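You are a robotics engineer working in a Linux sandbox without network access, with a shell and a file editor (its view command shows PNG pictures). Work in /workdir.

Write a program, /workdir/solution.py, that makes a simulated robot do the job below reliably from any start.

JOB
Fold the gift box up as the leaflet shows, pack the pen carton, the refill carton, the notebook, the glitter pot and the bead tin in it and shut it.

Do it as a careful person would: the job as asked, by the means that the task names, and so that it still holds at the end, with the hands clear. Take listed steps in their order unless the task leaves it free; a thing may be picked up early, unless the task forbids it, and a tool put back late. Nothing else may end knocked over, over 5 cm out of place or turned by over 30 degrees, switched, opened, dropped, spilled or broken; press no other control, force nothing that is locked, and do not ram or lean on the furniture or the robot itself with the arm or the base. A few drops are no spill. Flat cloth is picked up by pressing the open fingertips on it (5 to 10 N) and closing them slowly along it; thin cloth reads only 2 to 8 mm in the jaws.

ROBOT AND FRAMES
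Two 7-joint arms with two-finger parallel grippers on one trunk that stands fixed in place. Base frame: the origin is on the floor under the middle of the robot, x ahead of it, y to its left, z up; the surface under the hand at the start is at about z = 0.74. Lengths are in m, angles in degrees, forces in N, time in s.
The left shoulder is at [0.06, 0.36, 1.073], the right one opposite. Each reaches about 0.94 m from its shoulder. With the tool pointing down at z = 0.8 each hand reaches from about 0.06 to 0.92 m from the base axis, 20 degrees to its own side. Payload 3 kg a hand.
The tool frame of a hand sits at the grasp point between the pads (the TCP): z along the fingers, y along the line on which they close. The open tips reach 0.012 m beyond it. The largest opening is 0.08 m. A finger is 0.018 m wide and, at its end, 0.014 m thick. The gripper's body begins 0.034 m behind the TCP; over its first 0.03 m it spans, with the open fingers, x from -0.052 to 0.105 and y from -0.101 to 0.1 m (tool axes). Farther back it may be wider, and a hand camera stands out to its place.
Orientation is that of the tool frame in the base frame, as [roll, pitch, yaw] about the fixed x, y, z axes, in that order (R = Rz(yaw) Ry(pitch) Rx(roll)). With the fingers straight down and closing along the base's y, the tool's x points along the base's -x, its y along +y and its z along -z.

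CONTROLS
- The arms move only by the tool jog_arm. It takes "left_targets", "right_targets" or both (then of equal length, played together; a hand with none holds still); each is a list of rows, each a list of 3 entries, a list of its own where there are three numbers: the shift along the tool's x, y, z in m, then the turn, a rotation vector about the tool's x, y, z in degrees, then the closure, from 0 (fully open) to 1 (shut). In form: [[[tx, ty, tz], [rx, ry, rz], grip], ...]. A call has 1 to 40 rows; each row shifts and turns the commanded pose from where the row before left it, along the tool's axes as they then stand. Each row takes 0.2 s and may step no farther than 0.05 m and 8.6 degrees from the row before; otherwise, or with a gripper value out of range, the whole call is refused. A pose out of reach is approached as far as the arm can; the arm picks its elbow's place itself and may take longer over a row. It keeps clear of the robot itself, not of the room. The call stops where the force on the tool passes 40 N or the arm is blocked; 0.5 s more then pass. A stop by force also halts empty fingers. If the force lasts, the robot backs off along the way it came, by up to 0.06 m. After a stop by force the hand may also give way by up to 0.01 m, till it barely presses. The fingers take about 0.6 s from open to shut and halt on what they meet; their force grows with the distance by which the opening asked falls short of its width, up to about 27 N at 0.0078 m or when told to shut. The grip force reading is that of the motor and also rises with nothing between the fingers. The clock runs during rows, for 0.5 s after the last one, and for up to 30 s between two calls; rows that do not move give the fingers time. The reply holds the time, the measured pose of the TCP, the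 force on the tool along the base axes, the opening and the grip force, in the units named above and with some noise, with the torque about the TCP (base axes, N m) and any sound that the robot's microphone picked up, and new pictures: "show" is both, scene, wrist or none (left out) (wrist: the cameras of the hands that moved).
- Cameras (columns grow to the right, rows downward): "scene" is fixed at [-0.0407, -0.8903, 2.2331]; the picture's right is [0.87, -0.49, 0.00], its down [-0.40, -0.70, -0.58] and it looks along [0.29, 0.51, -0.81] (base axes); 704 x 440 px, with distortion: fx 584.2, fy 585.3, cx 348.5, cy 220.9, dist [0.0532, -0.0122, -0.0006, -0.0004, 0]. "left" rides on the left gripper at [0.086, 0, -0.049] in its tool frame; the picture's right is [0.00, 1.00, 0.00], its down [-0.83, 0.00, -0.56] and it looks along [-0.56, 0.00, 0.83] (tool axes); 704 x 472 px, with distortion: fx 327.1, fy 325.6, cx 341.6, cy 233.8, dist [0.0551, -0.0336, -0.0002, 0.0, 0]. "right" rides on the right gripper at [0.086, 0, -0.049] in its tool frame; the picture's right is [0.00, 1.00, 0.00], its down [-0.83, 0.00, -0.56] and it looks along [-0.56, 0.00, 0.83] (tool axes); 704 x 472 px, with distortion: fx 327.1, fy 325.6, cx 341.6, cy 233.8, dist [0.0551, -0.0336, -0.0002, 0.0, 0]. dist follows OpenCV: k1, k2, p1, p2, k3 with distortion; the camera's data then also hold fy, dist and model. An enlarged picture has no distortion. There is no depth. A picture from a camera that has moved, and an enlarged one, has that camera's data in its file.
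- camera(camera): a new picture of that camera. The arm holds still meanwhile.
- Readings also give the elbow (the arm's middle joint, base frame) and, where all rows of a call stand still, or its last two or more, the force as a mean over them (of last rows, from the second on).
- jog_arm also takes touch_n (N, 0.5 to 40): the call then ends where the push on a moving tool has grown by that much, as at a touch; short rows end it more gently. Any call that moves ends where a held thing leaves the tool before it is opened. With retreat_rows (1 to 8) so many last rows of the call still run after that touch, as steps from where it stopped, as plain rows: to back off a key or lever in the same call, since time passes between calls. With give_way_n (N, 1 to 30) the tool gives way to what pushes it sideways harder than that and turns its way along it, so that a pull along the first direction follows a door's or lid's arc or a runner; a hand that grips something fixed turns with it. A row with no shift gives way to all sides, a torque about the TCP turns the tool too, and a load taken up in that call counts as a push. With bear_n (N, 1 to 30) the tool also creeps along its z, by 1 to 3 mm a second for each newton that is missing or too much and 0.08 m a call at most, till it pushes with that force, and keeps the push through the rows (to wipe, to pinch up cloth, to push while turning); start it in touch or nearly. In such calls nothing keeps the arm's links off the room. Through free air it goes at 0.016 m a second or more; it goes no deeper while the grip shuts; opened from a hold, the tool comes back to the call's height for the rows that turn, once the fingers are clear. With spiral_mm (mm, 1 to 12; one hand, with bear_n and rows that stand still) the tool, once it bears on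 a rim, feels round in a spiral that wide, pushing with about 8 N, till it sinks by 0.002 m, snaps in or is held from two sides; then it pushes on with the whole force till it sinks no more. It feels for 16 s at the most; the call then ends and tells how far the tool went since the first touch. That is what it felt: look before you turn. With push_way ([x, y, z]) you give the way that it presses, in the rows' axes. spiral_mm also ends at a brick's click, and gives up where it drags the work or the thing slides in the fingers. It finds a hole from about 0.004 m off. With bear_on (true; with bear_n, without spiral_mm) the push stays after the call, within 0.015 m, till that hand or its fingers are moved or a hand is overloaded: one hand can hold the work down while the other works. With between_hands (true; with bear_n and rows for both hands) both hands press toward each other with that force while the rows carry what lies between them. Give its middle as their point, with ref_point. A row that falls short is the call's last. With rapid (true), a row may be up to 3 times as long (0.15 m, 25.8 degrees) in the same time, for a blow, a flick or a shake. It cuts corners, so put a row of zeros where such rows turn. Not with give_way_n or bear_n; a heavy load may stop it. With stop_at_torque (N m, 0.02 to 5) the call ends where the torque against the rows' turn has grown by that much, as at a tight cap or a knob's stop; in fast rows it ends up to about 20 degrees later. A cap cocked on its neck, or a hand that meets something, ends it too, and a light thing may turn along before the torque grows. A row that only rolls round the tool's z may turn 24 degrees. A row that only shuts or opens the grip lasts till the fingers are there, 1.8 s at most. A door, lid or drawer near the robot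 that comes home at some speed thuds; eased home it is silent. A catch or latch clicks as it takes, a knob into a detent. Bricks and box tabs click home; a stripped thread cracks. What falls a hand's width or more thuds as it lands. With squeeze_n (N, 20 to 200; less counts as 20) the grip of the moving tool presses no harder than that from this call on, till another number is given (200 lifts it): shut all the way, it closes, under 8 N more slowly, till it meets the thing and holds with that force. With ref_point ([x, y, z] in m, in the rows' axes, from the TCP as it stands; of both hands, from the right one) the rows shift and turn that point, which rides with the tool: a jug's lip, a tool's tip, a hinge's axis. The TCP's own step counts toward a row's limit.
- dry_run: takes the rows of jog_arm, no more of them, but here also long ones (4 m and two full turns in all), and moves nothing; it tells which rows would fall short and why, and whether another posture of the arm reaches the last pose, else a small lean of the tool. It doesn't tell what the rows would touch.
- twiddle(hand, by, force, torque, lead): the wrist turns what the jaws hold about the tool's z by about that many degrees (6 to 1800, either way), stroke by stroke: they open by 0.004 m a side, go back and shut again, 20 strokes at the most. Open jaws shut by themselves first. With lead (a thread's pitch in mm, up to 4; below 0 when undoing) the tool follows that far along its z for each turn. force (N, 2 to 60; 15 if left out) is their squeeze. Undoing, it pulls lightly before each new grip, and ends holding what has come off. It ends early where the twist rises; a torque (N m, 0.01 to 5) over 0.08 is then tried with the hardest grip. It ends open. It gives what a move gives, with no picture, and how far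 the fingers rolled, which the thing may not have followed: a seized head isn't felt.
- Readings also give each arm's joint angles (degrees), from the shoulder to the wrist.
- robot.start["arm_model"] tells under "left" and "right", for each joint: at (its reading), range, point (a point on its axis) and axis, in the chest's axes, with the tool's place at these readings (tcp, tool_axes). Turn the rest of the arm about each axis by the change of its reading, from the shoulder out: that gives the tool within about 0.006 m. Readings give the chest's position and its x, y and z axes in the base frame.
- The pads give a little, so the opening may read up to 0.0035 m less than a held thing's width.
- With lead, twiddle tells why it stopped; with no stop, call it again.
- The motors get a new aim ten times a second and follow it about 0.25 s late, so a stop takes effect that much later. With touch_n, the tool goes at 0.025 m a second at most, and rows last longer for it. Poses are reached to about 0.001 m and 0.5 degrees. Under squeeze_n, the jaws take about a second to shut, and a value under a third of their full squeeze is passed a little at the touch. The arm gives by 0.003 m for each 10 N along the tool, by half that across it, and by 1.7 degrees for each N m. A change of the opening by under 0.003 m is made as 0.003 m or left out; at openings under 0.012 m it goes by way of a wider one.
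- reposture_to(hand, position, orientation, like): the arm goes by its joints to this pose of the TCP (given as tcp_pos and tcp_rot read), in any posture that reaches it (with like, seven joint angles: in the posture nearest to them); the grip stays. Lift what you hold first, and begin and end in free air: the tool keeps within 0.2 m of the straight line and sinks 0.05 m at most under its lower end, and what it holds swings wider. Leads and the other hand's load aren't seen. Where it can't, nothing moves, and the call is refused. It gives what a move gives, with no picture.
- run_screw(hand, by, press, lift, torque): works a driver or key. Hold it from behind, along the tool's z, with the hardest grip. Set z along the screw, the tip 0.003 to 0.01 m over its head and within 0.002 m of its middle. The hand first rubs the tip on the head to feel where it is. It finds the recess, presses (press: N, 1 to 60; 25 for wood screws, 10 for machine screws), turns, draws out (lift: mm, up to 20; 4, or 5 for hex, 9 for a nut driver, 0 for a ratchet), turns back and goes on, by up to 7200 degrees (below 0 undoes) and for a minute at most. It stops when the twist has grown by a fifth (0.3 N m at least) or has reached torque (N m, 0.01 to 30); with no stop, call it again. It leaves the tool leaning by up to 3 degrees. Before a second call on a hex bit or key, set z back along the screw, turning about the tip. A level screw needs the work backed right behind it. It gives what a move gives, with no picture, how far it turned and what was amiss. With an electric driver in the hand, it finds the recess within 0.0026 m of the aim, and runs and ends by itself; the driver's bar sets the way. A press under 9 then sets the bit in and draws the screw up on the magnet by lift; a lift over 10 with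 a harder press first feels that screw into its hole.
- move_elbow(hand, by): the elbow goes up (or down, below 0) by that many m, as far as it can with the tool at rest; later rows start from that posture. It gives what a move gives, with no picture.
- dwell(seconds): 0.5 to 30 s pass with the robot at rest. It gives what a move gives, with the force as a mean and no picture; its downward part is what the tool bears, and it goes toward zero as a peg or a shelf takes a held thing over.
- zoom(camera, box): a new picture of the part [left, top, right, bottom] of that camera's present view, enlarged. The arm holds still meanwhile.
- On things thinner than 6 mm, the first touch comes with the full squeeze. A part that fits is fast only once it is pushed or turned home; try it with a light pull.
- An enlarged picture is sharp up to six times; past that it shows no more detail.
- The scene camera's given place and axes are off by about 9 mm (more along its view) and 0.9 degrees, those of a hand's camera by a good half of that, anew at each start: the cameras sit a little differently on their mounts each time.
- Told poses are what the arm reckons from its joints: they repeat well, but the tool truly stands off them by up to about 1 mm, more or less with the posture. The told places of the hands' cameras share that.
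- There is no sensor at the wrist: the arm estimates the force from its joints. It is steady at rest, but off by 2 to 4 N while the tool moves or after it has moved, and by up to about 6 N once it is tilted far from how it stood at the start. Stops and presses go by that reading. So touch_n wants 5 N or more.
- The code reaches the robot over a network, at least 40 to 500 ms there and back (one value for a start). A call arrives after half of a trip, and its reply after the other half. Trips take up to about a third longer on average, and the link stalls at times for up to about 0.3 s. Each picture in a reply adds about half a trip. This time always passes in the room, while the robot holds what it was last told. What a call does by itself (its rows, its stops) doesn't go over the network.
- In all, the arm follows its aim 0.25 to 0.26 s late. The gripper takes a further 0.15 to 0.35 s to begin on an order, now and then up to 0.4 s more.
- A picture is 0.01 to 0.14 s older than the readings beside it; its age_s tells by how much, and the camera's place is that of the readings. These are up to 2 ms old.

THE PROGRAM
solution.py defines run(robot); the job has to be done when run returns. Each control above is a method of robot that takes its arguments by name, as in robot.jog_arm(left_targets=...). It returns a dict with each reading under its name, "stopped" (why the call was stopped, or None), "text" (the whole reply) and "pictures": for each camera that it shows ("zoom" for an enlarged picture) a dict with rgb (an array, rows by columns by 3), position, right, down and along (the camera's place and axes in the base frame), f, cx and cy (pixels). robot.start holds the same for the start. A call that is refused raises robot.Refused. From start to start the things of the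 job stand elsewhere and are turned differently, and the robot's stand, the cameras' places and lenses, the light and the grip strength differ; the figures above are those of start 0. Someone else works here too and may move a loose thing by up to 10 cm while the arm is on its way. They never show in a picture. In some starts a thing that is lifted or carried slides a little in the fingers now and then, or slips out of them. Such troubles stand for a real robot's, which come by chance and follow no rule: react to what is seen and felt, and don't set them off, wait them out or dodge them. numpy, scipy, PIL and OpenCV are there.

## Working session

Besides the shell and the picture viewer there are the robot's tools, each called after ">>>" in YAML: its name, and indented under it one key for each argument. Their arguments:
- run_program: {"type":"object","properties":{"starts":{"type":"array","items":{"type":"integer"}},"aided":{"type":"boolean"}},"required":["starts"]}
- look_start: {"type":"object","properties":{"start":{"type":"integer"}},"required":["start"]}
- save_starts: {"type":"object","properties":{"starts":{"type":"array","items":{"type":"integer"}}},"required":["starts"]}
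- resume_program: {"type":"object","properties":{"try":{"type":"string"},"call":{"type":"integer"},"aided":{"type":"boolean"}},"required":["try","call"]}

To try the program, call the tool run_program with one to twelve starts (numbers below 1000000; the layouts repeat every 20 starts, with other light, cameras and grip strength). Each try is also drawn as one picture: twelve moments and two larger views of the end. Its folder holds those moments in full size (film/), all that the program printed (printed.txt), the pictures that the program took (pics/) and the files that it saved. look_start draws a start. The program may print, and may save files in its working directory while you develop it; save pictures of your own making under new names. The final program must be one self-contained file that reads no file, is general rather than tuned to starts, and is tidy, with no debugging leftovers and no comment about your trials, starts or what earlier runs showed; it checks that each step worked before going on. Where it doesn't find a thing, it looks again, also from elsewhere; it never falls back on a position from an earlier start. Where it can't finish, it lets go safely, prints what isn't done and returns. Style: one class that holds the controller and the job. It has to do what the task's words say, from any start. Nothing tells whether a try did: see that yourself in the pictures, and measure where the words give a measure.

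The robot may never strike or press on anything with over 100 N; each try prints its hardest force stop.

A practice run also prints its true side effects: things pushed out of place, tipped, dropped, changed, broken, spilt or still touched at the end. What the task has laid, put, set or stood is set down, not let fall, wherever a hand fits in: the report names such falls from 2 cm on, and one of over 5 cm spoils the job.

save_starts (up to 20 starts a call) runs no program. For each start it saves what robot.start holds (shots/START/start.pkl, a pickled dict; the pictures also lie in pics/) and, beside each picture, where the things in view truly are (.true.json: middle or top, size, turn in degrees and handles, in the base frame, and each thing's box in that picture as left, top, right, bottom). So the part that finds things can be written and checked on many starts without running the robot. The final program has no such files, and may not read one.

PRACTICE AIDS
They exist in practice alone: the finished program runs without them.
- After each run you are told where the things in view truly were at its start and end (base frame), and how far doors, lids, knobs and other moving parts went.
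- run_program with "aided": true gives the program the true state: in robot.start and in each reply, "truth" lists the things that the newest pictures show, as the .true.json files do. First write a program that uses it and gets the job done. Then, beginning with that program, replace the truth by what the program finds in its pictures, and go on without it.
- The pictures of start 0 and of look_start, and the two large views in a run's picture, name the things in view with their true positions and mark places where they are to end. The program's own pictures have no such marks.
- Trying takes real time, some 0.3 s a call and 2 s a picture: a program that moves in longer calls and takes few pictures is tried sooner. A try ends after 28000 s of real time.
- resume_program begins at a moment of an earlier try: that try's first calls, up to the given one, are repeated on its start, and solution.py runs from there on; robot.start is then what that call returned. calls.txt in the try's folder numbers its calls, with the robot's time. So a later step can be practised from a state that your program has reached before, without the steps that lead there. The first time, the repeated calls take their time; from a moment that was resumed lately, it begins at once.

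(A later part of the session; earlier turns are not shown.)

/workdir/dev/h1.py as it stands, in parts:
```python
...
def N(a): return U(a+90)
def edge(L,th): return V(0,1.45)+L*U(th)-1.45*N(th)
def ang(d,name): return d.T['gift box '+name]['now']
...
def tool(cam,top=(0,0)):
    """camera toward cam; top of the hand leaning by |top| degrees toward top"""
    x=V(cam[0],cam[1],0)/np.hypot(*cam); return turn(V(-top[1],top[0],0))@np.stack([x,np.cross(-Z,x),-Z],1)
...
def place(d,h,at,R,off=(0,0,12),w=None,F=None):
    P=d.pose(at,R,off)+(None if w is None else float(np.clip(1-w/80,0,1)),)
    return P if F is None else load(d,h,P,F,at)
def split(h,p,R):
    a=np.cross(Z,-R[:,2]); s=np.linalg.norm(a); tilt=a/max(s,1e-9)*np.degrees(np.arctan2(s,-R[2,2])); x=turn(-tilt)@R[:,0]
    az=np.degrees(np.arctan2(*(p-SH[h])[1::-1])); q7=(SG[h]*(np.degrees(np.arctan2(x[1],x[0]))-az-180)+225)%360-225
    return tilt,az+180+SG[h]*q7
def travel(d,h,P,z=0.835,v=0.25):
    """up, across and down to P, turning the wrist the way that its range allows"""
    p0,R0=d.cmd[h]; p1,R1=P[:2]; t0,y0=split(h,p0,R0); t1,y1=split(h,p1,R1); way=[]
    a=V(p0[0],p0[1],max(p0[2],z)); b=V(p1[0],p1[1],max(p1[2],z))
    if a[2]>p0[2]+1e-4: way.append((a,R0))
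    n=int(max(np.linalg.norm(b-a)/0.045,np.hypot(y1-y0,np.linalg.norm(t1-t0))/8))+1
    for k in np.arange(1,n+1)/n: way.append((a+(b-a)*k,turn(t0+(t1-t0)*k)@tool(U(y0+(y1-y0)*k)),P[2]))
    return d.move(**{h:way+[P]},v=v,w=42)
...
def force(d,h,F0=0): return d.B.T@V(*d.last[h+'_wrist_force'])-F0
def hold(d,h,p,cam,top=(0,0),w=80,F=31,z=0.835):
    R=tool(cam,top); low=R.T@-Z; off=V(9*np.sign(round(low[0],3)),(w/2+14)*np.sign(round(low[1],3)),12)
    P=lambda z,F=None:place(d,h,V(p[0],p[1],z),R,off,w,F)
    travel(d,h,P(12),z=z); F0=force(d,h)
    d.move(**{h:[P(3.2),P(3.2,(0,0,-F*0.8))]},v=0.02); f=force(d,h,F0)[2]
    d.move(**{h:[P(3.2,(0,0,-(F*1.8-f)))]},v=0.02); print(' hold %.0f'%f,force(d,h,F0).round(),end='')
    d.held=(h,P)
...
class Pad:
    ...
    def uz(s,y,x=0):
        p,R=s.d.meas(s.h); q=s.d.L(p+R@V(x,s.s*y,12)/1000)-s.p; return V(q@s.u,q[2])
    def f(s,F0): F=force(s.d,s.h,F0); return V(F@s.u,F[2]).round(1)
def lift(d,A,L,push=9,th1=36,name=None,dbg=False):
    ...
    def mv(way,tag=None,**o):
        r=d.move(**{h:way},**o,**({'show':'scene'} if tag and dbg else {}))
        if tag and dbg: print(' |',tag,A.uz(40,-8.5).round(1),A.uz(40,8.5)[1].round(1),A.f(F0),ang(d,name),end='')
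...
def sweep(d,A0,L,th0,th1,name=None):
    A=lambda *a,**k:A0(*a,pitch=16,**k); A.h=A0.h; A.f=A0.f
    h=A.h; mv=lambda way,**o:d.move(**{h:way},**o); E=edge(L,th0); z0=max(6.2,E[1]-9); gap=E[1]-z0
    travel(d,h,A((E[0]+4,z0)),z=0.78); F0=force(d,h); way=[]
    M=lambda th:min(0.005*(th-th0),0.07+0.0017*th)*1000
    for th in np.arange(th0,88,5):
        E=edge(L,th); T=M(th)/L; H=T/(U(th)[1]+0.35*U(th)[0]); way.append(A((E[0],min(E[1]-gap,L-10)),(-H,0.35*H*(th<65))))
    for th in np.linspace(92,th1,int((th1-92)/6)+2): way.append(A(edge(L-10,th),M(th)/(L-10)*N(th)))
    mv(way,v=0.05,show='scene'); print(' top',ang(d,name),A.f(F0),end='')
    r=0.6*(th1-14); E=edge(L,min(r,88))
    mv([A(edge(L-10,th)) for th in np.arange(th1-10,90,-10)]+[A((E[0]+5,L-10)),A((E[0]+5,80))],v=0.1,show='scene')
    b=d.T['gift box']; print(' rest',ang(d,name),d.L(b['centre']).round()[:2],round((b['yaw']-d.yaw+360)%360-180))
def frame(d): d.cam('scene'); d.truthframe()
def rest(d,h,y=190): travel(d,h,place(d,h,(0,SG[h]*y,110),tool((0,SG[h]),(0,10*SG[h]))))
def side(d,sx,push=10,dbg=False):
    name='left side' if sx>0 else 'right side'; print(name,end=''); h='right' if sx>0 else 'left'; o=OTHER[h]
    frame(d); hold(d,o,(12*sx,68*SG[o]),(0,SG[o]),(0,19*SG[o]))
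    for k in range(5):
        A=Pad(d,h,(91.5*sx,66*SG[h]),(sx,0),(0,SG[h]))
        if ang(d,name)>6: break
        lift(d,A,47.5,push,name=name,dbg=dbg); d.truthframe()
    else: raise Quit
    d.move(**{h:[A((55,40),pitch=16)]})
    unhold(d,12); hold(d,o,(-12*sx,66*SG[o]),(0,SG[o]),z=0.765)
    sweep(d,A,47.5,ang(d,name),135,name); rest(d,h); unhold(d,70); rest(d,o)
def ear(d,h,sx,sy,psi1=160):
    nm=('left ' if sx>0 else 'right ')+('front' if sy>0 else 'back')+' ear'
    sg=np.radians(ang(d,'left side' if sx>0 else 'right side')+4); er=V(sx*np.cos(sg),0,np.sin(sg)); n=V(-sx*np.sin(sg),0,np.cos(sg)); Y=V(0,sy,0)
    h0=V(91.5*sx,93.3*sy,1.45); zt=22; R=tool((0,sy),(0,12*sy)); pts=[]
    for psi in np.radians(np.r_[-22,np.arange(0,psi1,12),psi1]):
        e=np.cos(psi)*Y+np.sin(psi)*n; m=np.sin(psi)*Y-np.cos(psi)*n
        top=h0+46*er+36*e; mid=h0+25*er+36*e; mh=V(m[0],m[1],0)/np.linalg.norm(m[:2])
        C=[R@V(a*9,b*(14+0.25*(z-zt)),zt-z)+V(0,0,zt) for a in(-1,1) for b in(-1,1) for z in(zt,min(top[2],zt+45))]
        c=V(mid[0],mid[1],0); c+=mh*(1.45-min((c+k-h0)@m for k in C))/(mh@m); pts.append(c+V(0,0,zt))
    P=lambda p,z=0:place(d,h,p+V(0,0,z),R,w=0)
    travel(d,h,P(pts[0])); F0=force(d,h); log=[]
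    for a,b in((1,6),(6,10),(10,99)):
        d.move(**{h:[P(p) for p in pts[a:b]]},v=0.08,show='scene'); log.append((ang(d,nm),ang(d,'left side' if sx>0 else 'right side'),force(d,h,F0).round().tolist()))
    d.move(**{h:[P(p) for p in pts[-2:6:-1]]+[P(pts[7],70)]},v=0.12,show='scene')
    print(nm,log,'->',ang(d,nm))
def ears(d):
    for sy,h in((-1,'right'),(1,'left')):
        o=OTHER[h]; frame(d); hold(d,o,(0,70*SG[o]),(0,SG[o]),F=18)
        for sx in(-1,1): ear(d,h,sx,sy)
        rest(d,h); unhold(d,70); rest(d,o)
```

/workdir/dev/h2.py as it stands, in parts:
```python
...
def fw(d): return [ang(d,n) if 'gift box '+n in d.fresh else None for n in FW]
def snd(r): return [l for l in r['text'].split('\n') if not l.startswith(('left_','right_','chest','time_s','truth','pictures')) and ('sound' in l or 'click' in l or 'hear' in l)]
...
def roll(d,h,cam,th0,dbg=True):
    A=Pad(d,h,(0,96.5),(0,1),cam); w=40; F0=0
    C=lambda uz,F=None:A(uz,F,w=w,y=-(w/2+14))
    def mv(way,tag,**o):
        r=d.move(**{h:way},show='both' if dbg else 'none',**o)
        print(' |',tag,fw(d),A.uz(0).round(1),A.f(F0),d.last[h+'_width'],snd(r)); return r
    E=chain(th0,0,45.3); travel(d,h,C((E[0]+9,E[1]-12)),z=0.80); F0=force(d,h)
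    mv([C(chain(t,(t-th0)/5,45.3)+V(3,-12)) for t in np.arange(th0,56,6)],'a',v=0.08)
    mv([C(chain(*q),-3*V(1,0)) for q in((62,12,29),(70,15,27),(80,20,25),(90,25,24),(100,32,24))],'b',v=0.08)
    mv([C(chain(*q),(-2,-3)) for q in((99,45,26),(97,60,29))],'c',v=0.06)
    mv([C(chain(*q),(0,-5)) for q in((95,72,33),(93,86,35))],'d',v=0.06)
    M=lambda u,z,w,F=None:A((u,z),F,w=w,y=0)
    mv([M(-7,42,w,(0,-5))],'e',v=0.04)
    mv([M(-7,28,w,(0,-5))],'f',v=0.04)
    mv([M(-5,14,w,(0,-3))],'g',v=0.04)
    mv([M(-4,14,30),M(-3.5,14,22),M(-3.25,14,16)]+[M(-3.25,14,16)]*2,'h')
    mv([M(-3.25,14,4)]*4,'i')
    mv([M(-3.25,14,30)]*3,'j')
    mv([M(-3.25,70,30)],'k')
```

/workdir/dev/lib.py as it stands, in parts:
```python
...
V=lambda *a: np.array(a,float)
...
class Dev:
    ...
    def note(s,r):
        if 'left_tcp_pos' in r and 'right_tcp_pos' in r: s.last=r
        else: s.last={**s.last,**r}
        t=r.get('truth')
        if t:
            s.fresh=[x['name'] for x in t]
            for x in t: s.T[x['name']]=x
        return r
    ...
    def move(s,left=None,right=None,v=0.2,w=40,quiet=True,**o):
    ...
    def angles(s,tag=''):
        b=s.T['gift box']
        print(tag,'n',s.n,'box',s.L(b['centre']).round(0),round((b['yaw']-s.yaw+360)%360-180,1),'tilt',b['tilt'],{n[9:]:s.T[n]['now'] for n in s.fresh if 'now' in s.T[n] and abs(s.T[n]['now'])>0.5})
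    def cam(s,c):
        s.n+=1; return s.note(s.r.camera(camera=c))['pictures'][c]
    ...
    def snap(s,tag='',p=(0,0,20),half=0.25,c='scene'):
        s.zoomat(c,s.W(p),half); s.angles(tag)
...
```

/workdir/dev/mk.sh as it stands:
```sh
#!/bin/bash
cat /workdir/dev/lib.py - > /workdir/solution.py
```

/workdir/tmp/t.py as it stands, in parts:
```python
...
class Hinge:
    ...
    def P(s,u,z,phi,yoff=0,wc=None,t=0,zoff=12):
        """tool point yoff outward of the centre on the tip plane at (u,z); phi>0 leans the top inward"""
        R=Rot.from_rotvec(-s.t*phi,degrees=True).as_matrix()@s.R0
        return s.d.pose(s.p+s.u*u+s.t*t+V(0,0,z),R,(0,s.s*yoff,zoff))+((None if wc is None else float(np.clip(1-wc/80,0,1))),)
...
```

```bash
cd /workdir; python - <<'EOF'
s=open('/workdir/dev/h1.py').read()
s=s.replace("hold(d,o,(12*sx,68*SG[o])","hold(d,o,(22*sx,68*SG[o])").replace("hold(d,o,(-12*sx,66*SG[o])","hold(d,o,(-16*sx,66*SG[o])")
s=s.replace("ang(d,name),135,name)","ang(d,name),166,name)")
s=s.replace("way.append(A(edge(L-10,th),M(th)/(L-10)*N(th)))","way.append(A(edge(L-10,th),M(th)/(L-10)*N(th),x=8.5))")
s=s.replace("mv([A(edge(L-10,th)) for th in np.arange(th1-10,90,-10)]+[A((E[0]+5,L-10)),A((E[0]+5,80))]","mv([A(edge(L-10,th),x=8.5) for th in np.arange(th1-10,90,-10)]+[A((E[0]+5,L-10)),A((E[0]+5,62))]")
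s=s.replace("sg=np.radians(ang(d,'left side' if sx>0 else 'right side')+4)","sg=np.radians(min(90,ang(d,'left side' if sx>0 else 'right side')+4))")
s=s.replace("def side(d,sx,push=10","def side(d,sx,push=11")
open('/workdir/dev/h1.py','w').write(s)
EOF
cat dev/h1.py dev/h2.py - <<'EOF' | sh dev/mk.sh
def main(robot):
    d=Dev(robot); frame(d); rest(d,'right'); rest(d,'left')
    for sx in(-1,1): side(d,sx)
    d.snap('sides'); ears(d); d.snap('ears')
    frame(d); hold(d,'right',(0,-74),(0,-1))
    for k in range(4):
        A=Pad(d,'left',(0,96.5),(0,1),(-1,0))
        lift(d,A,100,11,th1=57,name='front wall'); d.cam('left'); print(fw(d))
        if ang(d,'front wall')>6: break
    else: return
    print('n',d.n)
EOF
```

```text
(no output)
```

>>> run_program:
  starts: [8]
  aided: true

```text
start 8: the program ran to its end; ended at 229 s after 124 calls; force stops 2, the hardest at 40 N; side effects: gift box is still touched; picture: runs/051_start8/film.png
truly, at the start (base frame, m): gift box middle [0.529, -0.111, 0.741], turned 164.0 degrees; pen carton middle [0.477, 0.421, 0.768], turned -24.0 degrees; gift box inside top [0.529, -0.113, 0.743], turned 164.0 degrees; refill carton middle [0.446, 0.372, 0.766], turned -22.0 degrees; notebook middle [0.376, 0.3, 0.766], turned -18.0 degrees; glitter pot middle [0.472, 0.288, 0.767], turned -22.0 degrees; bead tin middle [0.443, 0.219, 0.767], turned -22.0 degrees; order board middle [0.437, 0.324, 0.749], turned -22.0 degrees; gift box front wall middle [0.563, 0.005, 0.741], turned to -0.0 degrees (shut 90.0, open 0.0); gift box wall top middle [0.571, 0.031, 0.741], turned to -0.0 degrees (shut 90.0, open 0.0); gift box inner wall middle [0.579, 0.057, 0.741], turned to 0.0 degrees (shut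 90.0, open 0.0); gift box left front ear middle [0.675, -0.026, 0.741], turned to -0.0 degrees (shut 90.0, open 0.0); gift box right front ear middle [0.453, 0.039, 0.741], turned to -0.0 degrees (shut 90.0, open 0.0); gift box leaflet middle [0.829, -0.057, 0.873], turned -102.0 degrees; gift box left side middle [0.64, -0.144, 0.741], turned to 0.0 degrees (shut 90.0, open 0.0); gift box right side middle [0.418, -0.078, 0.741], turned to 0.0 degrees (shut 90.0, open 0.0)
truly, at the end (base frame, m): gift box middle [0.53, -0.122, 0.741], turned -173.0 degrees; gift box inside top [0.531, -0.124, 0.743], turned -173.0 degrees; gift box inner wall middle [0.511, 0.046, 0.771], turned to 1.4 degrees (shut 90.0, open 0.0); gift box wall top middle [0.514, 0.021, 0.76], turned to 1.3 degrees (shut 90.0, open 0.0); gift box back wall middle [0.544, -0.242, 0.742], turned to 0.4 degrees (shut 90.0, open 0.0); gift box front wall middle [0.517, -0.004, 0.75], turned to 21.2 degrees (shut 90.0, open 0.0); gift box right front ear middle [0.449, -0.031, 0.772], turned to 75.9 degrees (shut 90.0, open 0.0); gift box right back ear middle [0.449, -0.253, 0.765], turned to 4.2 degrees (shut 90.0, open 0.0); gift box left back ear middle [0.648, -0.229, 0.763], turned to -13.1 degrees (shut 90.0, open 0.0); gift box left front ear middle [0.621, 0.01, 0.762], turned to -15.3 degrees (shut 90.0, open 0.0); gift box right side middle [0.433, -0.134, 0.765], turned to 74.9 degrees (shut 90.0, open 0.0); gift box left side middle [0.628, -0.111, 0.765], turned to 73.5 degrees (shut 90.0, open 0.0); gift box lid middle [0.558, -0.357, 0.742], turned to -0.4 degrees (shut 90.0, open 0.0); gift box right lid wing middle [0.453, -0.372, 0.742], turned to 0.0 degrees (shut 90.0, open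 0.0); gift box left lid wing middle [0.663, -0.348, 0.742], turned to 0.0 degrees (shut 90.0, open 0.0); gift box lid flap middle [0.571, -0.467, 0.742], turned to 0.0 degrees (shut 90.0, open 0.0)
truly, parts that move: gift box front wall turns from 90 (shut) to 0 (open) degrees: -0 at the start, -0 to 49.4 on the way, 21.2 at the end; gift box wall top turns from 90 (shut) to 0 (open) degrees: -0 at the start, -0 to 10.1 on the way, 1.3 at the end; gift box inner wall turns from 90 (shut) to 0 (open) degrees: 0 at the start, 0 to 9 on the way, 1.4 at the end; gift box left front ear turns from 90 (shut) to 0 (open) degrees: -0 at the start, -27.8 to -0 on the way, -15.3 at the end; gift box right front ear turns from 90 (shut) to 0 (open) degrees: -0 at the start, -44.8 to 147.3 on the way, 75.9 at the end; gift box left side turns from 90 (shut) to 0 (open) degrees: 0 at the start, 0 to 147.5 on the way, 73.5 at the end; gift box right side turns from 90 (shut) to 0 (open) degrees: 0 at the start, 0 to 152.5 on the way, 74.9 at the end; gift box lid turns from 90 (shut) to 0 (open) degrees: 0 at the start, -0.4 to 0 on the way, -0.4 at the end
right side hold 26 [ 4.  3. 31.] z0 0.9 z 0.8 u -0.7 f 4.1 rest 1.2 [ 1. -1.] [  8.  32.  32. 133.  -5.  14. -71.]
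 z0 0.8 z 1.0 u 0.2 f 6.2 rest 11.7 [ 1. -1.] [  0.  35.  37. 132. -19.  15. -63.]
 hold 24 [ 2.  1. 31.] top 152.5 [16.4 22.9] rest 81.6 [-1. -0.] 0
left side hold 27 [ 4. -2. 30.] z0 1.0 z 1.1 u -0.2 f 6.9 rest 12.1 [-2.  0.] [ 24.  30.  -8. 124.  47.  25. -93.]
 hold 25 [ 0.  2. 31.] top 147.5 [ 2.4 27. ] rest 76.2 [-2.  0.] 0
sides n 59 box [-2.  0.  1.] 0.0 tilt 0 {'left back ear': -15.8, 'left front ear': -15.8, 'right front ear': -31.9}
 hold 16 [ 3.  2. 17.]  call 64 stopped in row 6 (right hand):  at 40 N 
right back ear [(14.7, 83.2, [2.0, -0.0, -4.0]), (26.0, 84.2, [2.0, -0.0, -5.0]), (4.5, 81.1, [2.0, -0.0, -5.0])] -> 4.6
left back ear [(-15.8, 75.6, [-0.0, 0.0, -1.0]), (-15.8, 75.6, [0.0, -1.0, -1.0]), (-15.8, 75.6, [0.0, -1.0, -1.0])] -> -15.8
 hold 12 [ 0. -0. 16.]right front ear [(48.0, 84.6, [-1.0, -1.0, -2.0]), (93.8, 83.5, [-0.0, -1.0, -2.0]), (147.3, 78.1, [0.0, 1.0, -3.0])] -> 76.3
  call 87 stopped in row 7 (left hand):  at 40 N 
left front ear [(-6.2, 73.4, [3.0, 2.0, 11.0]), (-9.4, 74.3, [0.0, 1.0, 5.0]), (-11.1, 76.1, [0.0, 1.0, 3.0])] -> -11.1
ears n 96 box [-39. -48.   1.] 13.0 tilt 0 {'left front ear': -11.1, 'left back ear': -13.1, 'right back ear': 4.2}
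 hold 3 [ 3. -1. 30.] z0 1.3 z 2.5 u 0.4 f 10.0 rest 0.1 [-1.  0.] [ 58.  29. -21. 133. -10.   8.  62.]
[0.1, 0.7, 0.6, 74.9, 76.1, 75.9, -11.2]
 z0 1.2 z 2.3 u 0.2 f 10.5 rest 0.8 [-1. -1.] [ 63.  30. -24. 133.   4.   8.  51.]
[0.8, 1.4, 1.4, 74.9, 76.1, 75.9, -11.2]
 z0 1.2 z 2.6 u -0.6 f 10.1 rest 21.2 [-1. -1.] [ 69.  32. -28. 133.  16.   8.  42.]
[21.2, 1.3, 1.4, 74.9, 73.5, 75.9, -15.3]
n 124
```

```bash
cd /workdir; cat dev/h1.py dev/h2.py - <<'EOF' | sh dev/mk.sh
def main(robot):
    d=Dev(robot,(0.529,-0.111,-16)); frame(d); sx=-1; name='right side'; h='left'; o='right'; L=47.5
    print(ang(d,name)); hold(d,o,(-16*sx,66*SG[o]),(0,SG[o]))
    A0=Pad(d,h,(91.5*sx,66*SG[h]),(sx,0),(0,SG[h])); A=lambda *a,**k:A0(*a,pitch=16,**k)
    mv=lambda way,**o:d.move(**{h:way},**o)
    travel(d,h,A((30,37.5)),z=0.80); F0=force(d,h)
    go=[A((10,37.5)),A((0,37.5),(-4,0))]+[A(edge(L-10,th),7*N(th),x=8.5) for th in (100,110,120,128,134)]
    back=[A(edge(L-10,th),x=8.5) for th in (125,115,105,95)]+[A((10,37.5)),A((20,37.5)),A((30,37.5))]
    for t,v in((0,0.1),(0,0.02),(5,0.1),(30,0.1),(0,0.1)):
        mv(go,v=0.05,show='scene'); a=ang(d,name); f=A0.f(F0)
        if t: d.note(d.r.dwell(seconds=t)); d.cam('scene')
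        print(t,v,'top',a,f,ang(d,name),A0.f(F0),end=' '); mv(back,v=v,show='scene'); print('rest',ang(d,name),ang(d,'right front ear'))
    d.note(d.r.dwell(seconds=30)); d.cam('scene'); print(ang(d,name))
    for t in(0,10):
        mv([A((10,37.5)),A((-1.5,37.5),(-3,0))],v=0.05,show='scene')
        if t: d.note(d.r.dwell(seconds=t)); d.cam('scene')
        print('at',ang(d,name),A0.f(F0),end=' '); mv([A((30,37.5))],v=0.02,show='scene'); print(ang(d,name))
EOF
```

```text
(no output)
```

>>> resume_program:
  try: "048_start8"
  call: 59
  aided: true

```text
start 8: the program crashed; ended at 105 s after 1 calls; force stops 0; side effects: none; picture: runs/052_start8/film.png
truly, at the start (base frame, m): gift box middle [0.529, -0.111, 0.741], turned 164.0 degrees; pen carton middle [0.477, 0.421, 0.768], turned -24.0 degrees; gift box inside top [0.529, -0.113, 0.743], turned 164.0 degrees; refill carton middle [0.446, 0.372, 0.766], turned -22.0 degrees; notebook middle [0.376, 0.3, 0.766], turned -18.0 degrees; glitter pot middle [0.472, 0.288, 0.767], turned -22.0 degrees; bead tin middle [0.443, 0.219, 0.767], turned -22.0 degrees; order board middle [0.437, 0.324, 0.749], turned -22.0 degrees; gift box front wall middle [0.563, 0.005, 0.741], turned to -0.0 degrees (shut 90.0, open 0.0); gift box wall top middle [0.571, 0.031, 0.741], turned to -0.0 degrees (shut 90.0, open 0.0); gift box inner wall middle [0.579, 0.057, 0.741], turned to 0.0 degrees (shut 90.0, open 0.0); gift box left front ear middle [0.675, -0.026, 0.741], turned to -0.0 degrees (shut 90.0, open 0.0); gift box right front ear middle [0.453, 0.039, 0.741], turned to -0.0 degrees (shut 90.0, open 0.0); gift box leaflet middle [0.829, -0.057, 0.873], turned -102.0 degrees;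 gift box left side middle [0.64, -0.144, 0.741], turned to 0.0 degrees (shut 90.0, open 0.0); gift box right side middle [0.418, -0.078, 0.741], turned to 0.0 degrees (shut 90.0, open 0.0)
truly, at the end (base frame, m): gift box middle [0.528, -0.112, 0.741], turned 161.0 degrees; pen carton middle [0.477, 0.421, 0.768], turned -24.0 degrees; gift box inside top [0.527, -0.113, 0.743], turned 161.0 degrees; refill carton middle [0.446, 0.372, 0.766], turned -22.0 degrees; notebook middle [0.376, 0.3, 0.766], turned -18.0 degrees; glitter pot middle [0.472, 0.288, 0.767], turned -22.0 degrees; bead tin middle [0.443, 0.219, 0.767], turned -22.0 degrees; gift box inner wall middle [0.584, 0.054, 0.742], turned to -0.0 degrees (shut 90.0, open 0.0); gift box wall top middle [0.575, 0.029, 0.742], turned to -0.0 degrees (shut 90.0, open 0.0); gift box lid middle [0.452, -0.336, 0.742], turned to -0.0 degrees (shut 90.0, open 0.0); gift box front wall middle [0.566, 0.003, 0.742], turned to 0.0 degrees (shut 90.0, open 0.0); gift box back wall middle [0.489, -0.226, 0.742], turned to 0.0 degrees (shut 90.0, open 0.0); gift box left back ear middle [0.585, -0.258, 0.764], turned to -1.1 degrees (shut 90.0, open 0.0); gift box right front ear middle [0.472, 0.036, 0.764], turned to -0.8 degrees (shut 90.0, open 0.0); gift box left front ear middle [0.662, -0.028, 0.764], turned to -1.1 degrees (shut 90.0, open 0.0); gift box right back ear middle [0.394, -0.194, 0.764], turned to -0.8 degrees (shut 90.0, open 0.0)
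truly, parts that move: gift box front wall turns from 90 (shut) to 0 (open) degrees: -0 at the start, -0 to -0 on the way, 0 at the end; gift box wall top turns from 90 (shut) to 0 (open) degrees: -0 at the start, -0 to -0 on the way, -0 at the end; gift box inner wall turns from 90 (shut) to 0 (open) degrees: 0 at the start, 0 to 0 on the way, -0 at the end; gift box left front ear turns from 90 (shut) to 0 (open) degrees: -0 at the start, -1.9 to -0 on the way, -1.1 at the end; gift box right front ear turns from 90 (shut) to 0 (open) degrees: -0 at the start, -3.7 to -0 on the way, -0.8 at the end; gift box left side turns from 90 (shut) to 0 (open) degrees: 0 at the start, 0 to 135.7 on the way, 69 at the end; gift box right side turns from 90 (shut) to 0 (open) degrees: 0 at the start, 0 to 136.7 on the way, 69.5 at the end; gift box lid turns from 90 (shut) to 0 (open) degrees: 0 at the start, -0.1 to 0 on the way, -0 at the end
Traceback (most recent call last):
  File "solution.py", line 94, in run
    try: main(robot)
         ~~~~^^^^^^^
  File "solution.py", line 244, in main
    print(ang(d,name)); hold(d,o,(-16*sx,66*SG[o]),(0,SG[o]))
          ~~~^^^^^^^^
  File "solution.py", line 100, in ang
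    def ang(d,name): return d.T['gift box '+name]['now']
                            ~~~^^^^^^^^^^^^^^^^^^
KeyError: 'gift box right side'
```

```bash
cd /workdir; sed -i "s/^def ang(d,name): .*/def ang(d,name): return d.T.get('gift box '+name,{'now':0})['now']/" dev/h1.py; sed -i "s/^def ang(d,name): .*/def ang(d,name): return d.T.get('gift box '+name,{'now':0})['now']/" solution.py; python - <<'EOF'
s=open('/workdir/solution.py').read()
a,b=s.split('def main(robot)')
b=b.replace("show='scene'","show='wrist'").replace("d.cam('scene')","d.cam('left')")
open('/workdir/solution.py','w').write(a+'def main(robot)'+b)
EOF
```

```text
(no output)
```

>>> resume_program:
  try: "048_start8"
  call: 59
  aided: true

```text
start 8: the program ran to its end; ended at 224 s after 27 calls; force stops 0; side effects: gift box is still touched; picture: runs/053_start8/film.png
truly, at the start (base frame, m): gift box middle [0.529, -0.111, 0.741], turned 164.0 degrees; pen carton middle [0.477, 0.421, 0.768], turned -24.0 degrees; gift box inside top [0.529, -0.113, 0.743], turned 164.0 degrees; refill carton middle [0.446, 0.372, 0.766], turned -22.0 degrees; notebook middle [0.376, 0.3, 0.766], turned -18.0 degrees; glitter pot middle [0.472, 0.288, 0.767], turned -22.0 degrees; bead tin middle [0.443, 0.219, 0.767], turned -22.0 degrees; order board middle [0.437, 0.324, 0.749], turned -22.0 degrees; gift box front wall middle [0.563, 0.005, 0.741], turned to -0.0 degrees (shut 90.0, open 0.0); gift box wall top middle [0.571, 0.031, 0.741], turned to -0.0 degrees (shut 90.0, open 0.0); gift box inner wall middle [0.579, 0.057, 0.741], turned to 0.0 degrees (shut 90.0, open 0.0); gift box left front ear middle [0.675, -0.026, 0.741], turned to -0.0 degrees (shut 90.0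, open 0.0); gift box right front ear middle [0.453, 0.039, 0.741], turned to -0.0 degrees (shut 90.0, open 0.0); gift box leaflet middle [0.829, -0.057, 0.873], turned -102.0 degrees; gift box left side middle [0.64, -0.144, 0.741], turned to 0.0 degrees (shut 90.0, open 0.0); gift box right side middle [0.418, -0.078, 0.741], turned to 0.0 degrees (shut 90.0, open 0.0)
truly, at the end (base frame, m): gift box middle [0.528, -0.112, 0.741], turned 161.0 degrees; pen carton middle [0.477, 0.421, 0.768], turned -24.0 degrees; gift box inside top [0.527, -0.114, 0.743], turned 161.0 degrees; refill carton middle [0.446, 0.372, 0.766], turned -22.0 degrees; notebook middle [0.376, 0.3, 0.766], turned -18.0 degrees; bead tin middle [0.443, 0.219, 0.767], turned -22.0 degrees; gift box back wall middle [0.489, -0.226, 0.741], turned to 0.3 degrees (shut 90.0, open 0.0); gift box right front ear middle [0.476, 0.035, 0.765], turned to -0.9 degrees (shut 90.0, open 0.0); gift box right side middle [0.437, -0.081, 0.765], turned to 78.9 degrees (shut 90.0, open 0.0); gift box left back ear middle [0.584, -0.258, 0.764], turned to -1.0 degrees (shut 90.0, open 0.0); gift box front wall middle [0.567, 0.002, 0.742], turned to -0.0 degrees (shut 90.0, open 0.0); gift box left side middle [0.623, -0.144, 0.764], turned to 68.9 degrees (shut 90.0, open 0.0); gift box wall top middle [0.576, 0.028, 0.742], turned to -0.0 degrees (shut 90.0, open 0.0); gift box right back ear middle [0.398, -0.195, 0.765], turned to -0.9 degrees (shut 90.0, open 0.0); gift box inner wall middle [0.584, 0.054, 0.742], turned to -0.0 degrees (shut 90.0, open 0.0); gift box lid middle [0.451, -0.336, 0.742], turned to -0.3 degrees (shut 90.0, open 0.0)
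truly, parts that move: gift box front wall turns from 90 (shut) to 0 (open) degrees: -0 at the start, -0 to -0 on the way, -0 at the end; gift box wall top turns from 90 (shut) to 0 (open) degrees: -0 at the start, -0 to -0 on the way, -0 at the end; gift box inner wall turns from 90 (shut) to 0 (open) degrees: 0 at the start, 0 to 0 on the way, -0 at the end; gift box left front ear turns from 90 (shut) to 0 (open) degrees: -0 at the start, -1.1 to -0 on the way, -1.1 at the end; gift box right front ear turns from 90 (shut) to 0 (open) degrees: -0 at the start, -1 to -0 on the way, -0.9 at the end; gift box left side turns from 90 (shut) to 0 (open) degrees: 0 at the start, 0 to 69 on the way, 68.9 at the end; gift box right side turns from 90 (shut) to 0 (open) degrees: 0 at the start, 0 to 134.9 on the way, 78.9 at the end; gift box lid turns from 90 (shut) to 0 (open) degrees: -0 at the start, -0.3 to -0 on the way, -0.3 at the end
0
 hold 23 [ 2.  1. 30.]0 0.1 top 134.9 [6.3 1.5] 134.9 [6.3 1.5] rest 72.2 -1.0
0 0.02 top 134.6 [4.4 1. ] 134.6 [4.4 1. ] rest 74.1 -1.0
5 0.1 top 134.7 [5.  0.9] 134.7 [4.9 0.9] rest 78.6 -1.0
30 0.1 top 134.5 [4.1 0.3] 134.3 [2.7 0.7] rest 78.9 -1.0
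0 0.1 top 134.4 [2.4 3. ] 134.4 [2.4 3. ] rest 78.9 -1.0
78.9
at 95.1 [ 4.4 -2.1] 78.9
at 96.7 [ 3.2 -2.7] 78.9
```

```bash
cd /workdir; python - <<'EOF'
s=open('/workdir/dev/h1.py').read()
s=s.replace("ang(d,name),166,name)","ang(d,name),139,name)")
s=s.replace("mv(way,v=0.05,show='scene'); print(' top',ang(d,name),A.f(F0),end='')","mv(way,v=0.05,show='wrist'); print(' top',ang(d,name),A.f(F0),end=''); d.note(d.r.dwell(seconds=5)); d.n+=1")
s=s.replace("A((E[0]+5,62))],v=0.1,show='scene')","A((E[0]+5,62))],v=0.1,show='both')")
s=s.replace("        for sx in(-1,1): ear(d,h,sx,sy)\n","""        for sx in(-1,1): ear(d,h,sx,sy)
        if sy>0:
            for sx in(-1,1): seat(d,h,sx)
""")
s+='''def seat(d,h,sx):
    name='left side' if sx>0 else 'right side'; A=Pad(d,h,(91.5*sx,66*SG[h]),(sx,0),(0,SG[h])); P=lambda u,z=36,F=None:A((u,z),F,pitch=10); a=ang(d,name)
    travel(d,h,P(24),z=0.815); F0=force(d,h); d.move(**{h:[P(1.5,F=(-3,0))]},v=0.05,show='wrist'); print(name,a,ang(d,name),A.f(F0),end=' ')
    d.move(**{h:[P(24),P(24,62)]},v=0.06,show='wrist'); print(ang(d,name))
'''
open('/workdir/dev/h1.py','w').write(s)
EOF
cat dev/h1.py dev/h2.py - <<'EOF' | sh dev/mk.sh
def main(robot):
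    d=Dev(robot); frame(d); rest(d,'right'); rest(d,'left')
    for sx in(-1,1): side(d,sx)
    d.snap('sides'); ears(d); d.snap('ears')
    frame(d); hold(d,'right',(0,-74),(0,-1))
    for k in range(4):
        A=Pad(d,'left',(0,96.5),(0,1),(-1,0))
        lift(d,A,100,11,th1=57,name='front wall'); d.cam('left'); print(fw(d))
        if ang(d,'front wall')>6: break
    else: return
    print('n',d.n)
EOF
```

```text
(no output)
```

>>> run_program:
  starts: [8]
  aided: true

```text
start 8: the program ran to its end; ended at 214 s after 116 calls; force stops 0; side effects: gift box is still touched; picture: runs/054_start8/film.png
truly, at the start (base frame, m): gift box middle [0.529, -0.111, 0.741], turned 164.0 degrees; pen carton middle [0.477, 0.421, 0.768], turned -24.0 degrees; gift box inside top [0.529, -0.113, 0.743], turned 164.0 degrees; refill carton middle [0.446, 0.372, 0.766], turned -22.0 degrees; notebook middle [0.376, 0.3, 0.766], turned -18.0 degrees; glitter pot middle [0.472, 0.288, 0.767], turned -22.0 degrees; bead tin middle [0.443, 0.219, 0.767], turned -22.0 degrees; order board middle [0.437, 0.324, 0.749], turned -22.0 degrees; gift box front wall middle [0.563, 0.005, 0.741], turned to -0.0 degrees (shut 90.0, open 0.0); gift box wall top middle [0.571, 0.031, 0.741], turned to -0.0 degrees (shut 90.0, open 0.0); gift box inner wall middle [0.579, 0.057, 0.741], turned to 0.0 degrees (shut 90.0, open 0.0); gift box left front ear middle [0.675, -0.026, 0.741], turned to -0.0 degrees (shut 90.0, open 0.0); gift box right front ear middle [0.453, 0.039, 0.741], turned to -0.0 degrees (shut 90.0, open 0.0); gift box leaflet middle [0.829, -0.057, 0.873], turned -102.0 degrees; gift box left side middle [0.64, -0.144, 0.741],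 turned to 0.0 degrees (shut 90.0, open 0.0); gift box right side middle [0.418, -0.078, 0.741], turned to 0.0 degrees (shut 90.0, open 0.0)
truly, at the end (base frame, m): gift box middle [0.527, -0.113, 0.741], turned 161.0 degrees; gift box inside top [0.526, -0.115, 0.743], turned 161.0 degrees; notebook middle [0.376, 0.3, 0.766], turned -18.0 degrees; bead tin middle [0.443, 0.219, 0.767], turned -22.0 degrees; gift box inner wall middle [0.581, 0.048, 0.769], turned to 1.3 degrees (shut 90.0, open 0.0); gift box wall top middle [0.573, 0.024, 0.759], turned to 1.3 degrees (shut 90.0, open 0.0); gift box back wall middle [0.488, -0.227, 0.741], turned to 0.3 degrees (shut 90.0, open 0.0); gift box front wall middle [0.565, 0.0, 0.75], turned to 19.5 degrees (shut 90.0, open 0.0); gift box left back ear middle [0.561, -0.228, 0.769], turned to 79.7 degrees (shut 90.0, open 0.0); gift box right back ear middle [0.429, -0.184, 0.769], turned to 79.2 degrees (shut 90.0, open 0.0); gift box left front ear middle [0.621, -0.042, 0.77], turned to 81.3 degrees (shut 90.0, open 0.0); gift box right front ear middle [0.495, 0.001, 0.77], turned to 81.6 degrees (shut 90.0, open 0.0); gift box left side middle [0.617, -0.144, 0.765], turned to 80.8 degrees (shut 90.0, open 0.0); gift box right side middle [0.436, -0.082, 0.765], turned to 80.6 degrees (shut 90.0, open 0.0); gift box lid middle [0.451, -0.337, 0.742], turned to -0.3 degrees (shut 90.0, open 0.0); gift box left lid wing middle [0.55, -0.374, 0.742], turned to 0.0 degrees (shut 90.0, open 0.0)
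truly, parts that move: gift box front wall turns from 90 (shut) to 0 (open) degrees: -0 at the start, -0 to 45.7 on the way, 19.5 at the end; gift box wall top turns from 90 (shut) to 0 (open) degrees: -0 at the start, -0 to 11.6 on the way, 1.3 at the end; gift box inner wall turns from 90 (shut) to 0 (open) degrees: 0 at the start, 0 to 10.6 on the way, 1.3 at the end; gift box left front ear turns from 90 (shut) to 0 (open) degrees: -0 at the start, -8.4 to 157.6 on the way, 81.3 at the end; gift box right front ear turns from 90 (shut) to 0 (open) degrees: -0 at the start, -7.6 to 157.7 on the way, 81.6 at the end; gift box left side turns from 90 (shut) to 0 (open) degrees: 0 at the start, 0 to 138.6 on the way, 80.8 at the end; gift box right side turns from 90 (shut) to 0 (open) degrees: 0 at the start, 0 to 138.2 on the way, 80.6 at the end; gift box lid turns from 90 (shut) to 0 (open) degrees: 0 at the start, -0.3 to 0 on the way, -0.3 at the end
right side hold 25 [ 2.  2. 34.] z0 0.8 z 1.0 u -0.6 f 3.5 rest 0.1 [ 1. -1.] [  8.  32.  32. 133.  -4.  13. -72.]
 z0 0.9 z 1.1 u 0.5 f 9.4 rest 12.2 [ 1. -1.] [  1.  34.  36. 132. -18.  14. -63.]
 hold 25 [ 1. -2. 31.] top 137.1 [7.8 6.3] rest 80.3 [0. 0.] -1
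left side hold 25 [ 2. -2. 31.] z0 0.8 z 0.9 u 0.6 f 9.0 rest 11.7 [-2.  0.] [ 24.  30.  -8. 123.  47.  25. -93.]
 hold 28 [ 0. -0. 31.] top 136.9 [7.8 5.3] rest 80.5 [-1. -0.] 0
sides n 61 box [-1. -0.  1.] 0.0 tilt 0 {'right front ear': -0.6, 'right back ear': -0.6}
 hold 16 [-1. -1. 19.]right back ear [(42.0, 91.5, [1.0, -1.0, -0.0]), (97.3, 87.2, [-1.0, -1.0, -1.0]), (153.5, 77.8, [0.0, -1.0, 0.0])] -> 79.2
left back ear [(40.8, 92.1, [2.0, -1.0, 0.0]), (96.5, 90.5, [1.0, -2.0, -1.0]), (154.6, 77.2, [-1.0, -2.0, 1.0])] -> 79.7
 hold 15 [-0. -1. 18.]right front ear [(35.9, 92.1, [0.0, -1.0, -1.0]), (92.6, 83.6, [1.0, 0.0, -1.0]), (157.7, 76.9, [0.0, -2.0, -2.0])] -> 81.6
left front ear [(36.7, 92.0, [4.0, 1.0, 0.0]), (95.0, 91.3, [2.0, 3.0, -1.0]), (157.6, 77.3, [3.0, -1.0, -1.0])] -> 81.3
right side 75.7 90.9 [3.2 0. ] 80.6
left side 75.8 92.0 [1.4 0.1] 80.8
ears n 104 box [0. 0. 1.] 0.0 tilt 0 {'left front ear': 81.3, 'right front ear': 81.6, 'right back ear': 79.2, 'left back ear': 79.7}
 hold 23 [ 1. -0. 30.] z0 1.0 z 0.9 u 0.3 f 11.0 rest 19.5 [ 0. -1.] [ 34.  34.  -3. 124.  -6.   7.  23.]
[19.5, 1.3, 1.3, 80.6, 80.8, 81.6, 81.3]
n 116
```

```bash
cd /workdir; python - <<'EOF'
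s=open('/workdir/dev/h2.py').read()
s=s.replace("((62,12,29),(70,15,27),(80,20,25),(90,25,24),(100,32,24))","((62,16,32),(72,20,30),(82,26,29),(92,34,28))").replace("((99,45,26),(97,60,29))","((93,48,30),(93,62,33))").replace("((95,72,33),(93,86,35))","((92,74,35),(92,86,37))").replace("w=40;","w=44;").replace("show='both' if","show='wrist' if")
s=s.replace("print(' |',tag,fw(d),A.uz(0).round(1),A.f(F0),d.last[h+'_width'],snd(r)); return r","print(' |',tag,fw(d),A.uz(0).round(1),A.f(F0),d.last[h+'_width'],snd(r))\n        if r['stopped']: raise Quit")
s=s.replace("M(-7,","M(-8,")
open('/workdir/dev/h2.py','w').write(s)
EOF
cat dev/h1.py dev/h2.py - <<'EOF' | sh dev/mk.sh
def main(robot):
    d=Dev(robot,(0.527,-0.113,-19)); 
    roll(d,'left',(-1,0),19.5)
    rest(d,'left'); d.move(right=[place(d,'right',(0,-74,70),tool((0,-1)))],v=0.05); rest(d,'right'); d.cam('left'); d.angles()
EOF
```

```text
(no output)
```

>>> resume_program:
  try: "054_start8"
  call: 116
  aided: true

```text
start 8: the program ran to its end; ended at 223 s after 6 calls; force stops 1, the hardest at 44 N; side effects: gift box is still touched; gift box inner is still touched; picture: runs/055_start8/film.png
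truly, at the start (base frame, m): gift box middle [0.529, -0.111, 0.741], turned 164.0 degrees; pen carton middle [0.477, 0.421, 0.768], turned -24.0 degrees; gift box inside top [0.529, -0.113, 0.743], turned 164.0 degrees; refill carton middle [0.446, 0.372, 0.766], turned -22.0 degrees; notebook middle [0.376, 0.3, 0.766], turned -18.0 degrees; glitter pot middle [0.472, 0.288, 0.767], turned -22.0 degrees; bead tin middle [0.443, 0.219, 0.767], turned -22.0 degrees; order board middle [0.437, 0.324, 0.749], turned -22.0 degrees; gift box front wall middle [0.563, 0.005, 0.741], turned to -0.0 degrees (shut 90.0, open 0.0); gift box wall top middle [0.571, 0.031, 0.741], turned to -0.0 degrees (shut 90.0, open 0.0); gift box inner wall middle [0.579, 0.057, 0.741], turned to 0.0 degrees (shut 90.0, open 0.0); gift box left front ear middle [0.675, -0.026, 0.741], turned to -0.0 degrees (shut 90.0, open 0.0); gift box right front ear middle [0.453, 0.039, 0.741], turned to -0.0 degrees (shut 90.0, open 0.0); gift box leaflet middle [0.829, -0.057, 0.873], turned -102.0 degrees; gift box left side middle [0.64, -0.144, 0.741], turned to 0.0 degrees (shut 90.0, open 0.0); gift box right side middle [0.418, -0.078, 0.741], turned to 0.0 degrees (shut 90.0, open 0.0)
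truly, at the end (base frame, m): gift box middle [0.527, -0.117, 0.741], turned 161.0 degrees; gift box inside top [0.526, -0.119, 0.743], turned 161.0 degrees; refill carton middle [0.446, 0.372, 0.766], turned -22.0 degrees; notebook middle [0.376, 0.3, 0.766], turned -18.0 degrees; glitter pot middle [0.472, 0.288, 0.767], turned -22.0 degrees; bead tin middle [0.443, 0.219, 0.767], turned -22.0 degrees; gift box wall top middle [0.555, -0.035, 0.791], turned to 54.5 degrees (shut 90.0, open 0.0); gift box inner wall middle [0.546, -0.059, 0.799], turned to 10.9 degrees (shut 90.0, open 0.0); gift box front wall middle [0.557, -0.029, 0.765], turned to 98.0 degrees (shut 90.0, open 0.0); gift box back wall middle [0.488, -0.232, 0.742], turned to 0.1 degrees (shut 90.0, open 0.0); gift box right back ear middle [0.426, -0.187, 0.772], turned to 79.1 degrees (shut 90.0, open 0.0); gift box left back ear middle [0.564, -0.233, 0.772], turned to 79.6 degrees (shut 90.0, open 0.0); gift box left front ear middle [0.623, -0.07, 0.771], turned to 126.9 degrees (shut 90.0, open 0.0); gift box right front ear middle [0.478, -0.022, 0.771], turned to 129.4 degrees (shut 90.0, open 0.0); gift box right side middle [0.434, -0.086, 0.765], turned to 74.2 degrees (shut 90.0, open 0.0); gift box left side middle [0.62, -0.149, 0.765], turned to 74.1 degrees (shut 90.0, open 0.0)
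truly, parts that move: gift box front wall turns from 90 (shut) to 0 (open) degrees: -0 at the start, -0 to 99 on the way, 98 at the end; gift box wall top turns from 90 (shut) to 0 (open) degrees: -0 at the start, -0 to 54.5 on the way, 54.5 at the end; gift box inner wall turns from 90 (shut) to 0 (open) degrees: 0 at the start, 0 to 12.2 on the way, 10.9 at the end; gift box left front ear turns from 90 (shut) to 0 (open) degrees: -0 at the start, -8.4 to 157.6 on the way, 126.9 at the end; gift box right front ear turns from 90 (shut) to 0 (open) degrees: -0 at the start, -7.6 to 157.7 on the way, 129.4 at the end; gift box left side turns from 90 (shut) to 0 (open) degrees: 0 at the start, 0 to 138.6 on the way, 74.1 at the end; gift box right side turns from 90 (shut) to 0 (open) degrees: 0 at the start, 0 to 138.2 on the way, 74.2 at the end; gift box lid turns from 90 (shut) to 0 (open) degrees: 0 at the start, -0.1 to 0 on the way, -0 at the end
 | a [45.8, 9.9, 8.9, 80.6, 80.8, None, 81.3] [93.3 76. ] [7.4 0.9] 0.0431 []
 | b [94.4, 15.1, 11.9, None, 78.5, 114.0, 114.5] [16.4 79.8] [6.3 1.9] 0.0433 []
 | c [97.4, 39.6, 11.9, 77.6, None, 137.4, 127.0] [ 1.3 69.4] [8.6 2. ] 0.0428 []
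 | d [99.0, 54.0, 12.2, 75.9, None, 141.5, 130.4] [-5.  59.2] [10.4 12.3] 0.0421 []
  call 6 stopped in row 2 (left hand):  at 44 N 
 | e [97.9, 54.3, 10.7, 74.2, None, 129.8, 126.6] [-7.4 60.3] [5.3 7.2] 0.0438 []
```

```bash
cd /workdir; python - <<'EOF'
s=open('/workdir/dev/h2.py').read()
s=s.replace("((62,16,32),(72,20,30),(82,26,29),(92,34,28))","((62,16,32),(70,20,31),(77,24,30),(83,28,30))").replace("((93,48,30),(93,62,33))","((82,40,32),(81,55,35))").replace("((92,74,35),(92,86,37))","((82,70,37),(84,85,38))").replace("-3*V(1,0)","(-2,0)").replace("(-2,-3)","(-1.5,-2)").replace("(0,-5)) for","(0,-3)) for")
s=s.replace("mv([M(-8,42,w,(0,-5))],'e',v=0.04)","mv([M(-5,54,w,(0,-4)),M(-6,46,w,(0,-4))],'e',v=0.04)").replace("M(-8,28","M(-6,30")
open('/workdir/dev/h2.py','w').write(s)
EOF
cat dev/h1.py dev/h2.py - <<'EOF' | sh dev/mk.sh
def main(robot):
    d=Dev(robot,(0.527,-0.113,-19)); 
    roll(d,'left',(-1,0),19.5)
    rest(d,'left'); d.move(right=[place(d,'right',(0,-74,70),tool((0,-1)))],v=0.05); rest(d,'right'); d.cam('left'); d.angles()
EOF
```

```text
(no output)
```

>>> resume_program:
  try: "054_start8"
  call: 116
  aided: true

```text
start 8: the program ran to its end; ended at 224 s after 7 calls; force stops 1, the hardest at 45 N; side effects: gift box is still touched; gift box inner is still touched; picture: runs/056_start8/film.png
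truly, at the start (base frame, m): gift box middle [0.529, -0.111, 0.741], turned 164.0 degrees; pen carton middle [0.477, 0.421, 0.768], turned -24.0 degrees; gift box inside top [0.529, -0.113, 0.743], turned 164.0 degrees; refill carton middle [0.446, 0.372, 0.766], turned -22.0 degrees; notebook middle [0.376, 0.3, 0.766], turned -18.0 degrees; glitter pot middle [0.472, 0.288, 0.767], turned -22.0 degrees; bead tin middle [0.443, 0.219, 0.767], turned -22.0 degrees; order board middle [0.437, 0.324, 0.749], turned -22.0 degrees; gift box front wall middle [0.563, 0.005, 0.741], turned to -0.0 degrees (shut 90.0, open 0.0); gift box wall top middle [0.571, 0.031, 0.741], turned to -0.0 degrees (shut 90.0, open 0.0); gift box inner wall middle [0.579, 0.057, 0.741], turned to 0.0 degrees (shut 90.0, open 0.0); gift box left front ear middle [0.675, -0.026, 0.741], turned to -0.0 degrees (shut 90.0, open 0.0); gift box right front ear middle [0.453, 0.039, 0.741], turned to -0.0 degrees (shut 90.0, open 0.0); gift box leaflet middle [0.829, -0.057, 0.873], turned -102.0 degrees; gift box left side middle [0.64, -0.144, 0.741], turned to 0.0 degrees (shut 90.0, open 0.0); gift box right side middle [0.418, -0.078, 0.741], turned to 0.0 degrees (shut 90.0, open 0.0)
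truly, at the end (base frame, m): gift box middle [0.527, -0.116, 0.741], turned 161.0 degrees; gift box inside top [0.526, -0.117, 0.743], turned 161.0 degrees; refill carton middle [0.446, 0.372, 0.766], turned -22.0 degrees; notebook middle [0.376, 0.3, 0.766], turned -18.0 degrees; glitter pot middle [0.472, 0.288, 0.767], turned -22.0 degrees; bead tin middle [0.443, 0.219, 0.767], turned -22.0 degrees; gift box wall top middle [0.557, -0.028, 0.791], turned to 55.5 degrees (shut 90.0, open 0.0); gift box inner wall middle [0.548, -0.053, 0.796], turned to 25.9 degrees (shut 90.0, open 0.0); gift box front wall middle [0.558, -0.025, 0.766], turned to 91.7 degrees (shut 90.0, open 0.0); gift box back wall middle [0.488, -0.23, 0.741], turned to 0.0 degrees (shut 90.0, open 0.0); gift box left back ear middle [0.56, -0.23, 0.769], turned to 79.6 degrees (shut 90.0, open 0.0); gift box right back ear middle [0.43, -0.186, 0.769], turned to 79.1 degrees (shut 90.0, open 0.0); gift box right front ear middle [0.491, -0.013, 0.769], turned to 106.2 degrees (shut 90.0, open 0.0); gift box left side middle [0.617, -0.146, 0.765], turned to 82.1 degrees (shut 90.0, open 0.0); gift box right side middle [0.437, -0.085, 0.765], turned to 82.1 degrees (shut 90.0, open 0.0); gift box lid middle [0.451, -0.339, 0.742], turned to -0.0 degrees (shut 90.0, open 0.0)
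truly, parts that move: gift box front wall turns from 90 (shut) to 0 (open) degrees: -0 at the start, -0 to 94 on the way, 91.7 at the end; gift box wall top turns from 90 (shut) to 0 (open) degrees: -0 at the start, -0 to 55.5 on the way, 55.5 at the end; gift box inner wall turns from 90 (shut) to 0 (open) degrees: 0 at the start, 0 to 26.5 on the way, 25.9 at the end; gift box left front ear turns from 90 (shut) to 0 (open) degrees: -0 at the start, -0 to 81.3 on the way, 81.3 at the end; gift box right front ear turns from 90 (shut) to 0 (open) degrees: -0 at the start, -0 to 114.2 on the way, 106.2 at the end; gift box left side turns from 90 (shut) to 0 (open) degrees: 0 at the start, 0 to 82.1 on the way, 82.1 at the end; gift box right side turns from 90 (shut) to 0 (open) degrees: 0 at the start, 0 to 82.1 on the way, 82.1 at the end; gift box back wall turns from 90 (shut) to 0 (open) degrees: 0.3 at the start, 0 to 0.3 on the way, 0 at the end
 | a [45.1, 10.2, 9.1, 80.6, 80.8, 81.5, 81.3] [93.7 76.4] [7.7 2.4] 0.043 []
 | b [89.0, 7.2, 6.2, 78.8, 78.9, 89.4, None] [31.4 85. ] [4.9 1.4] 0.0437 []
 | c [93.8, 14.8, 12.0, 78.5, 78.6, 109.0, None] [17.  81.1] [5.7 2.1] 0.0433 []
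 | d [94.0, 54.1, 13.4, 78.6, 78.6, 111.8, None] [ 0.4 63.3] [3.4 5. ] 0.0435 []
 | e [93.8, 53.1, 26.5, 80.8, 80.8, 114.2, None] [-2.6 56.1] [14.9 25.6] 0.0413 []
  call 7 stopped in row 2 (left hand):  at 45 N 
 | f [92.3, 54.3, 25.9, 81.9, 81.8, 107.1, None] [-3.8 57.1] [4.2 5.6] 0.044 []
```

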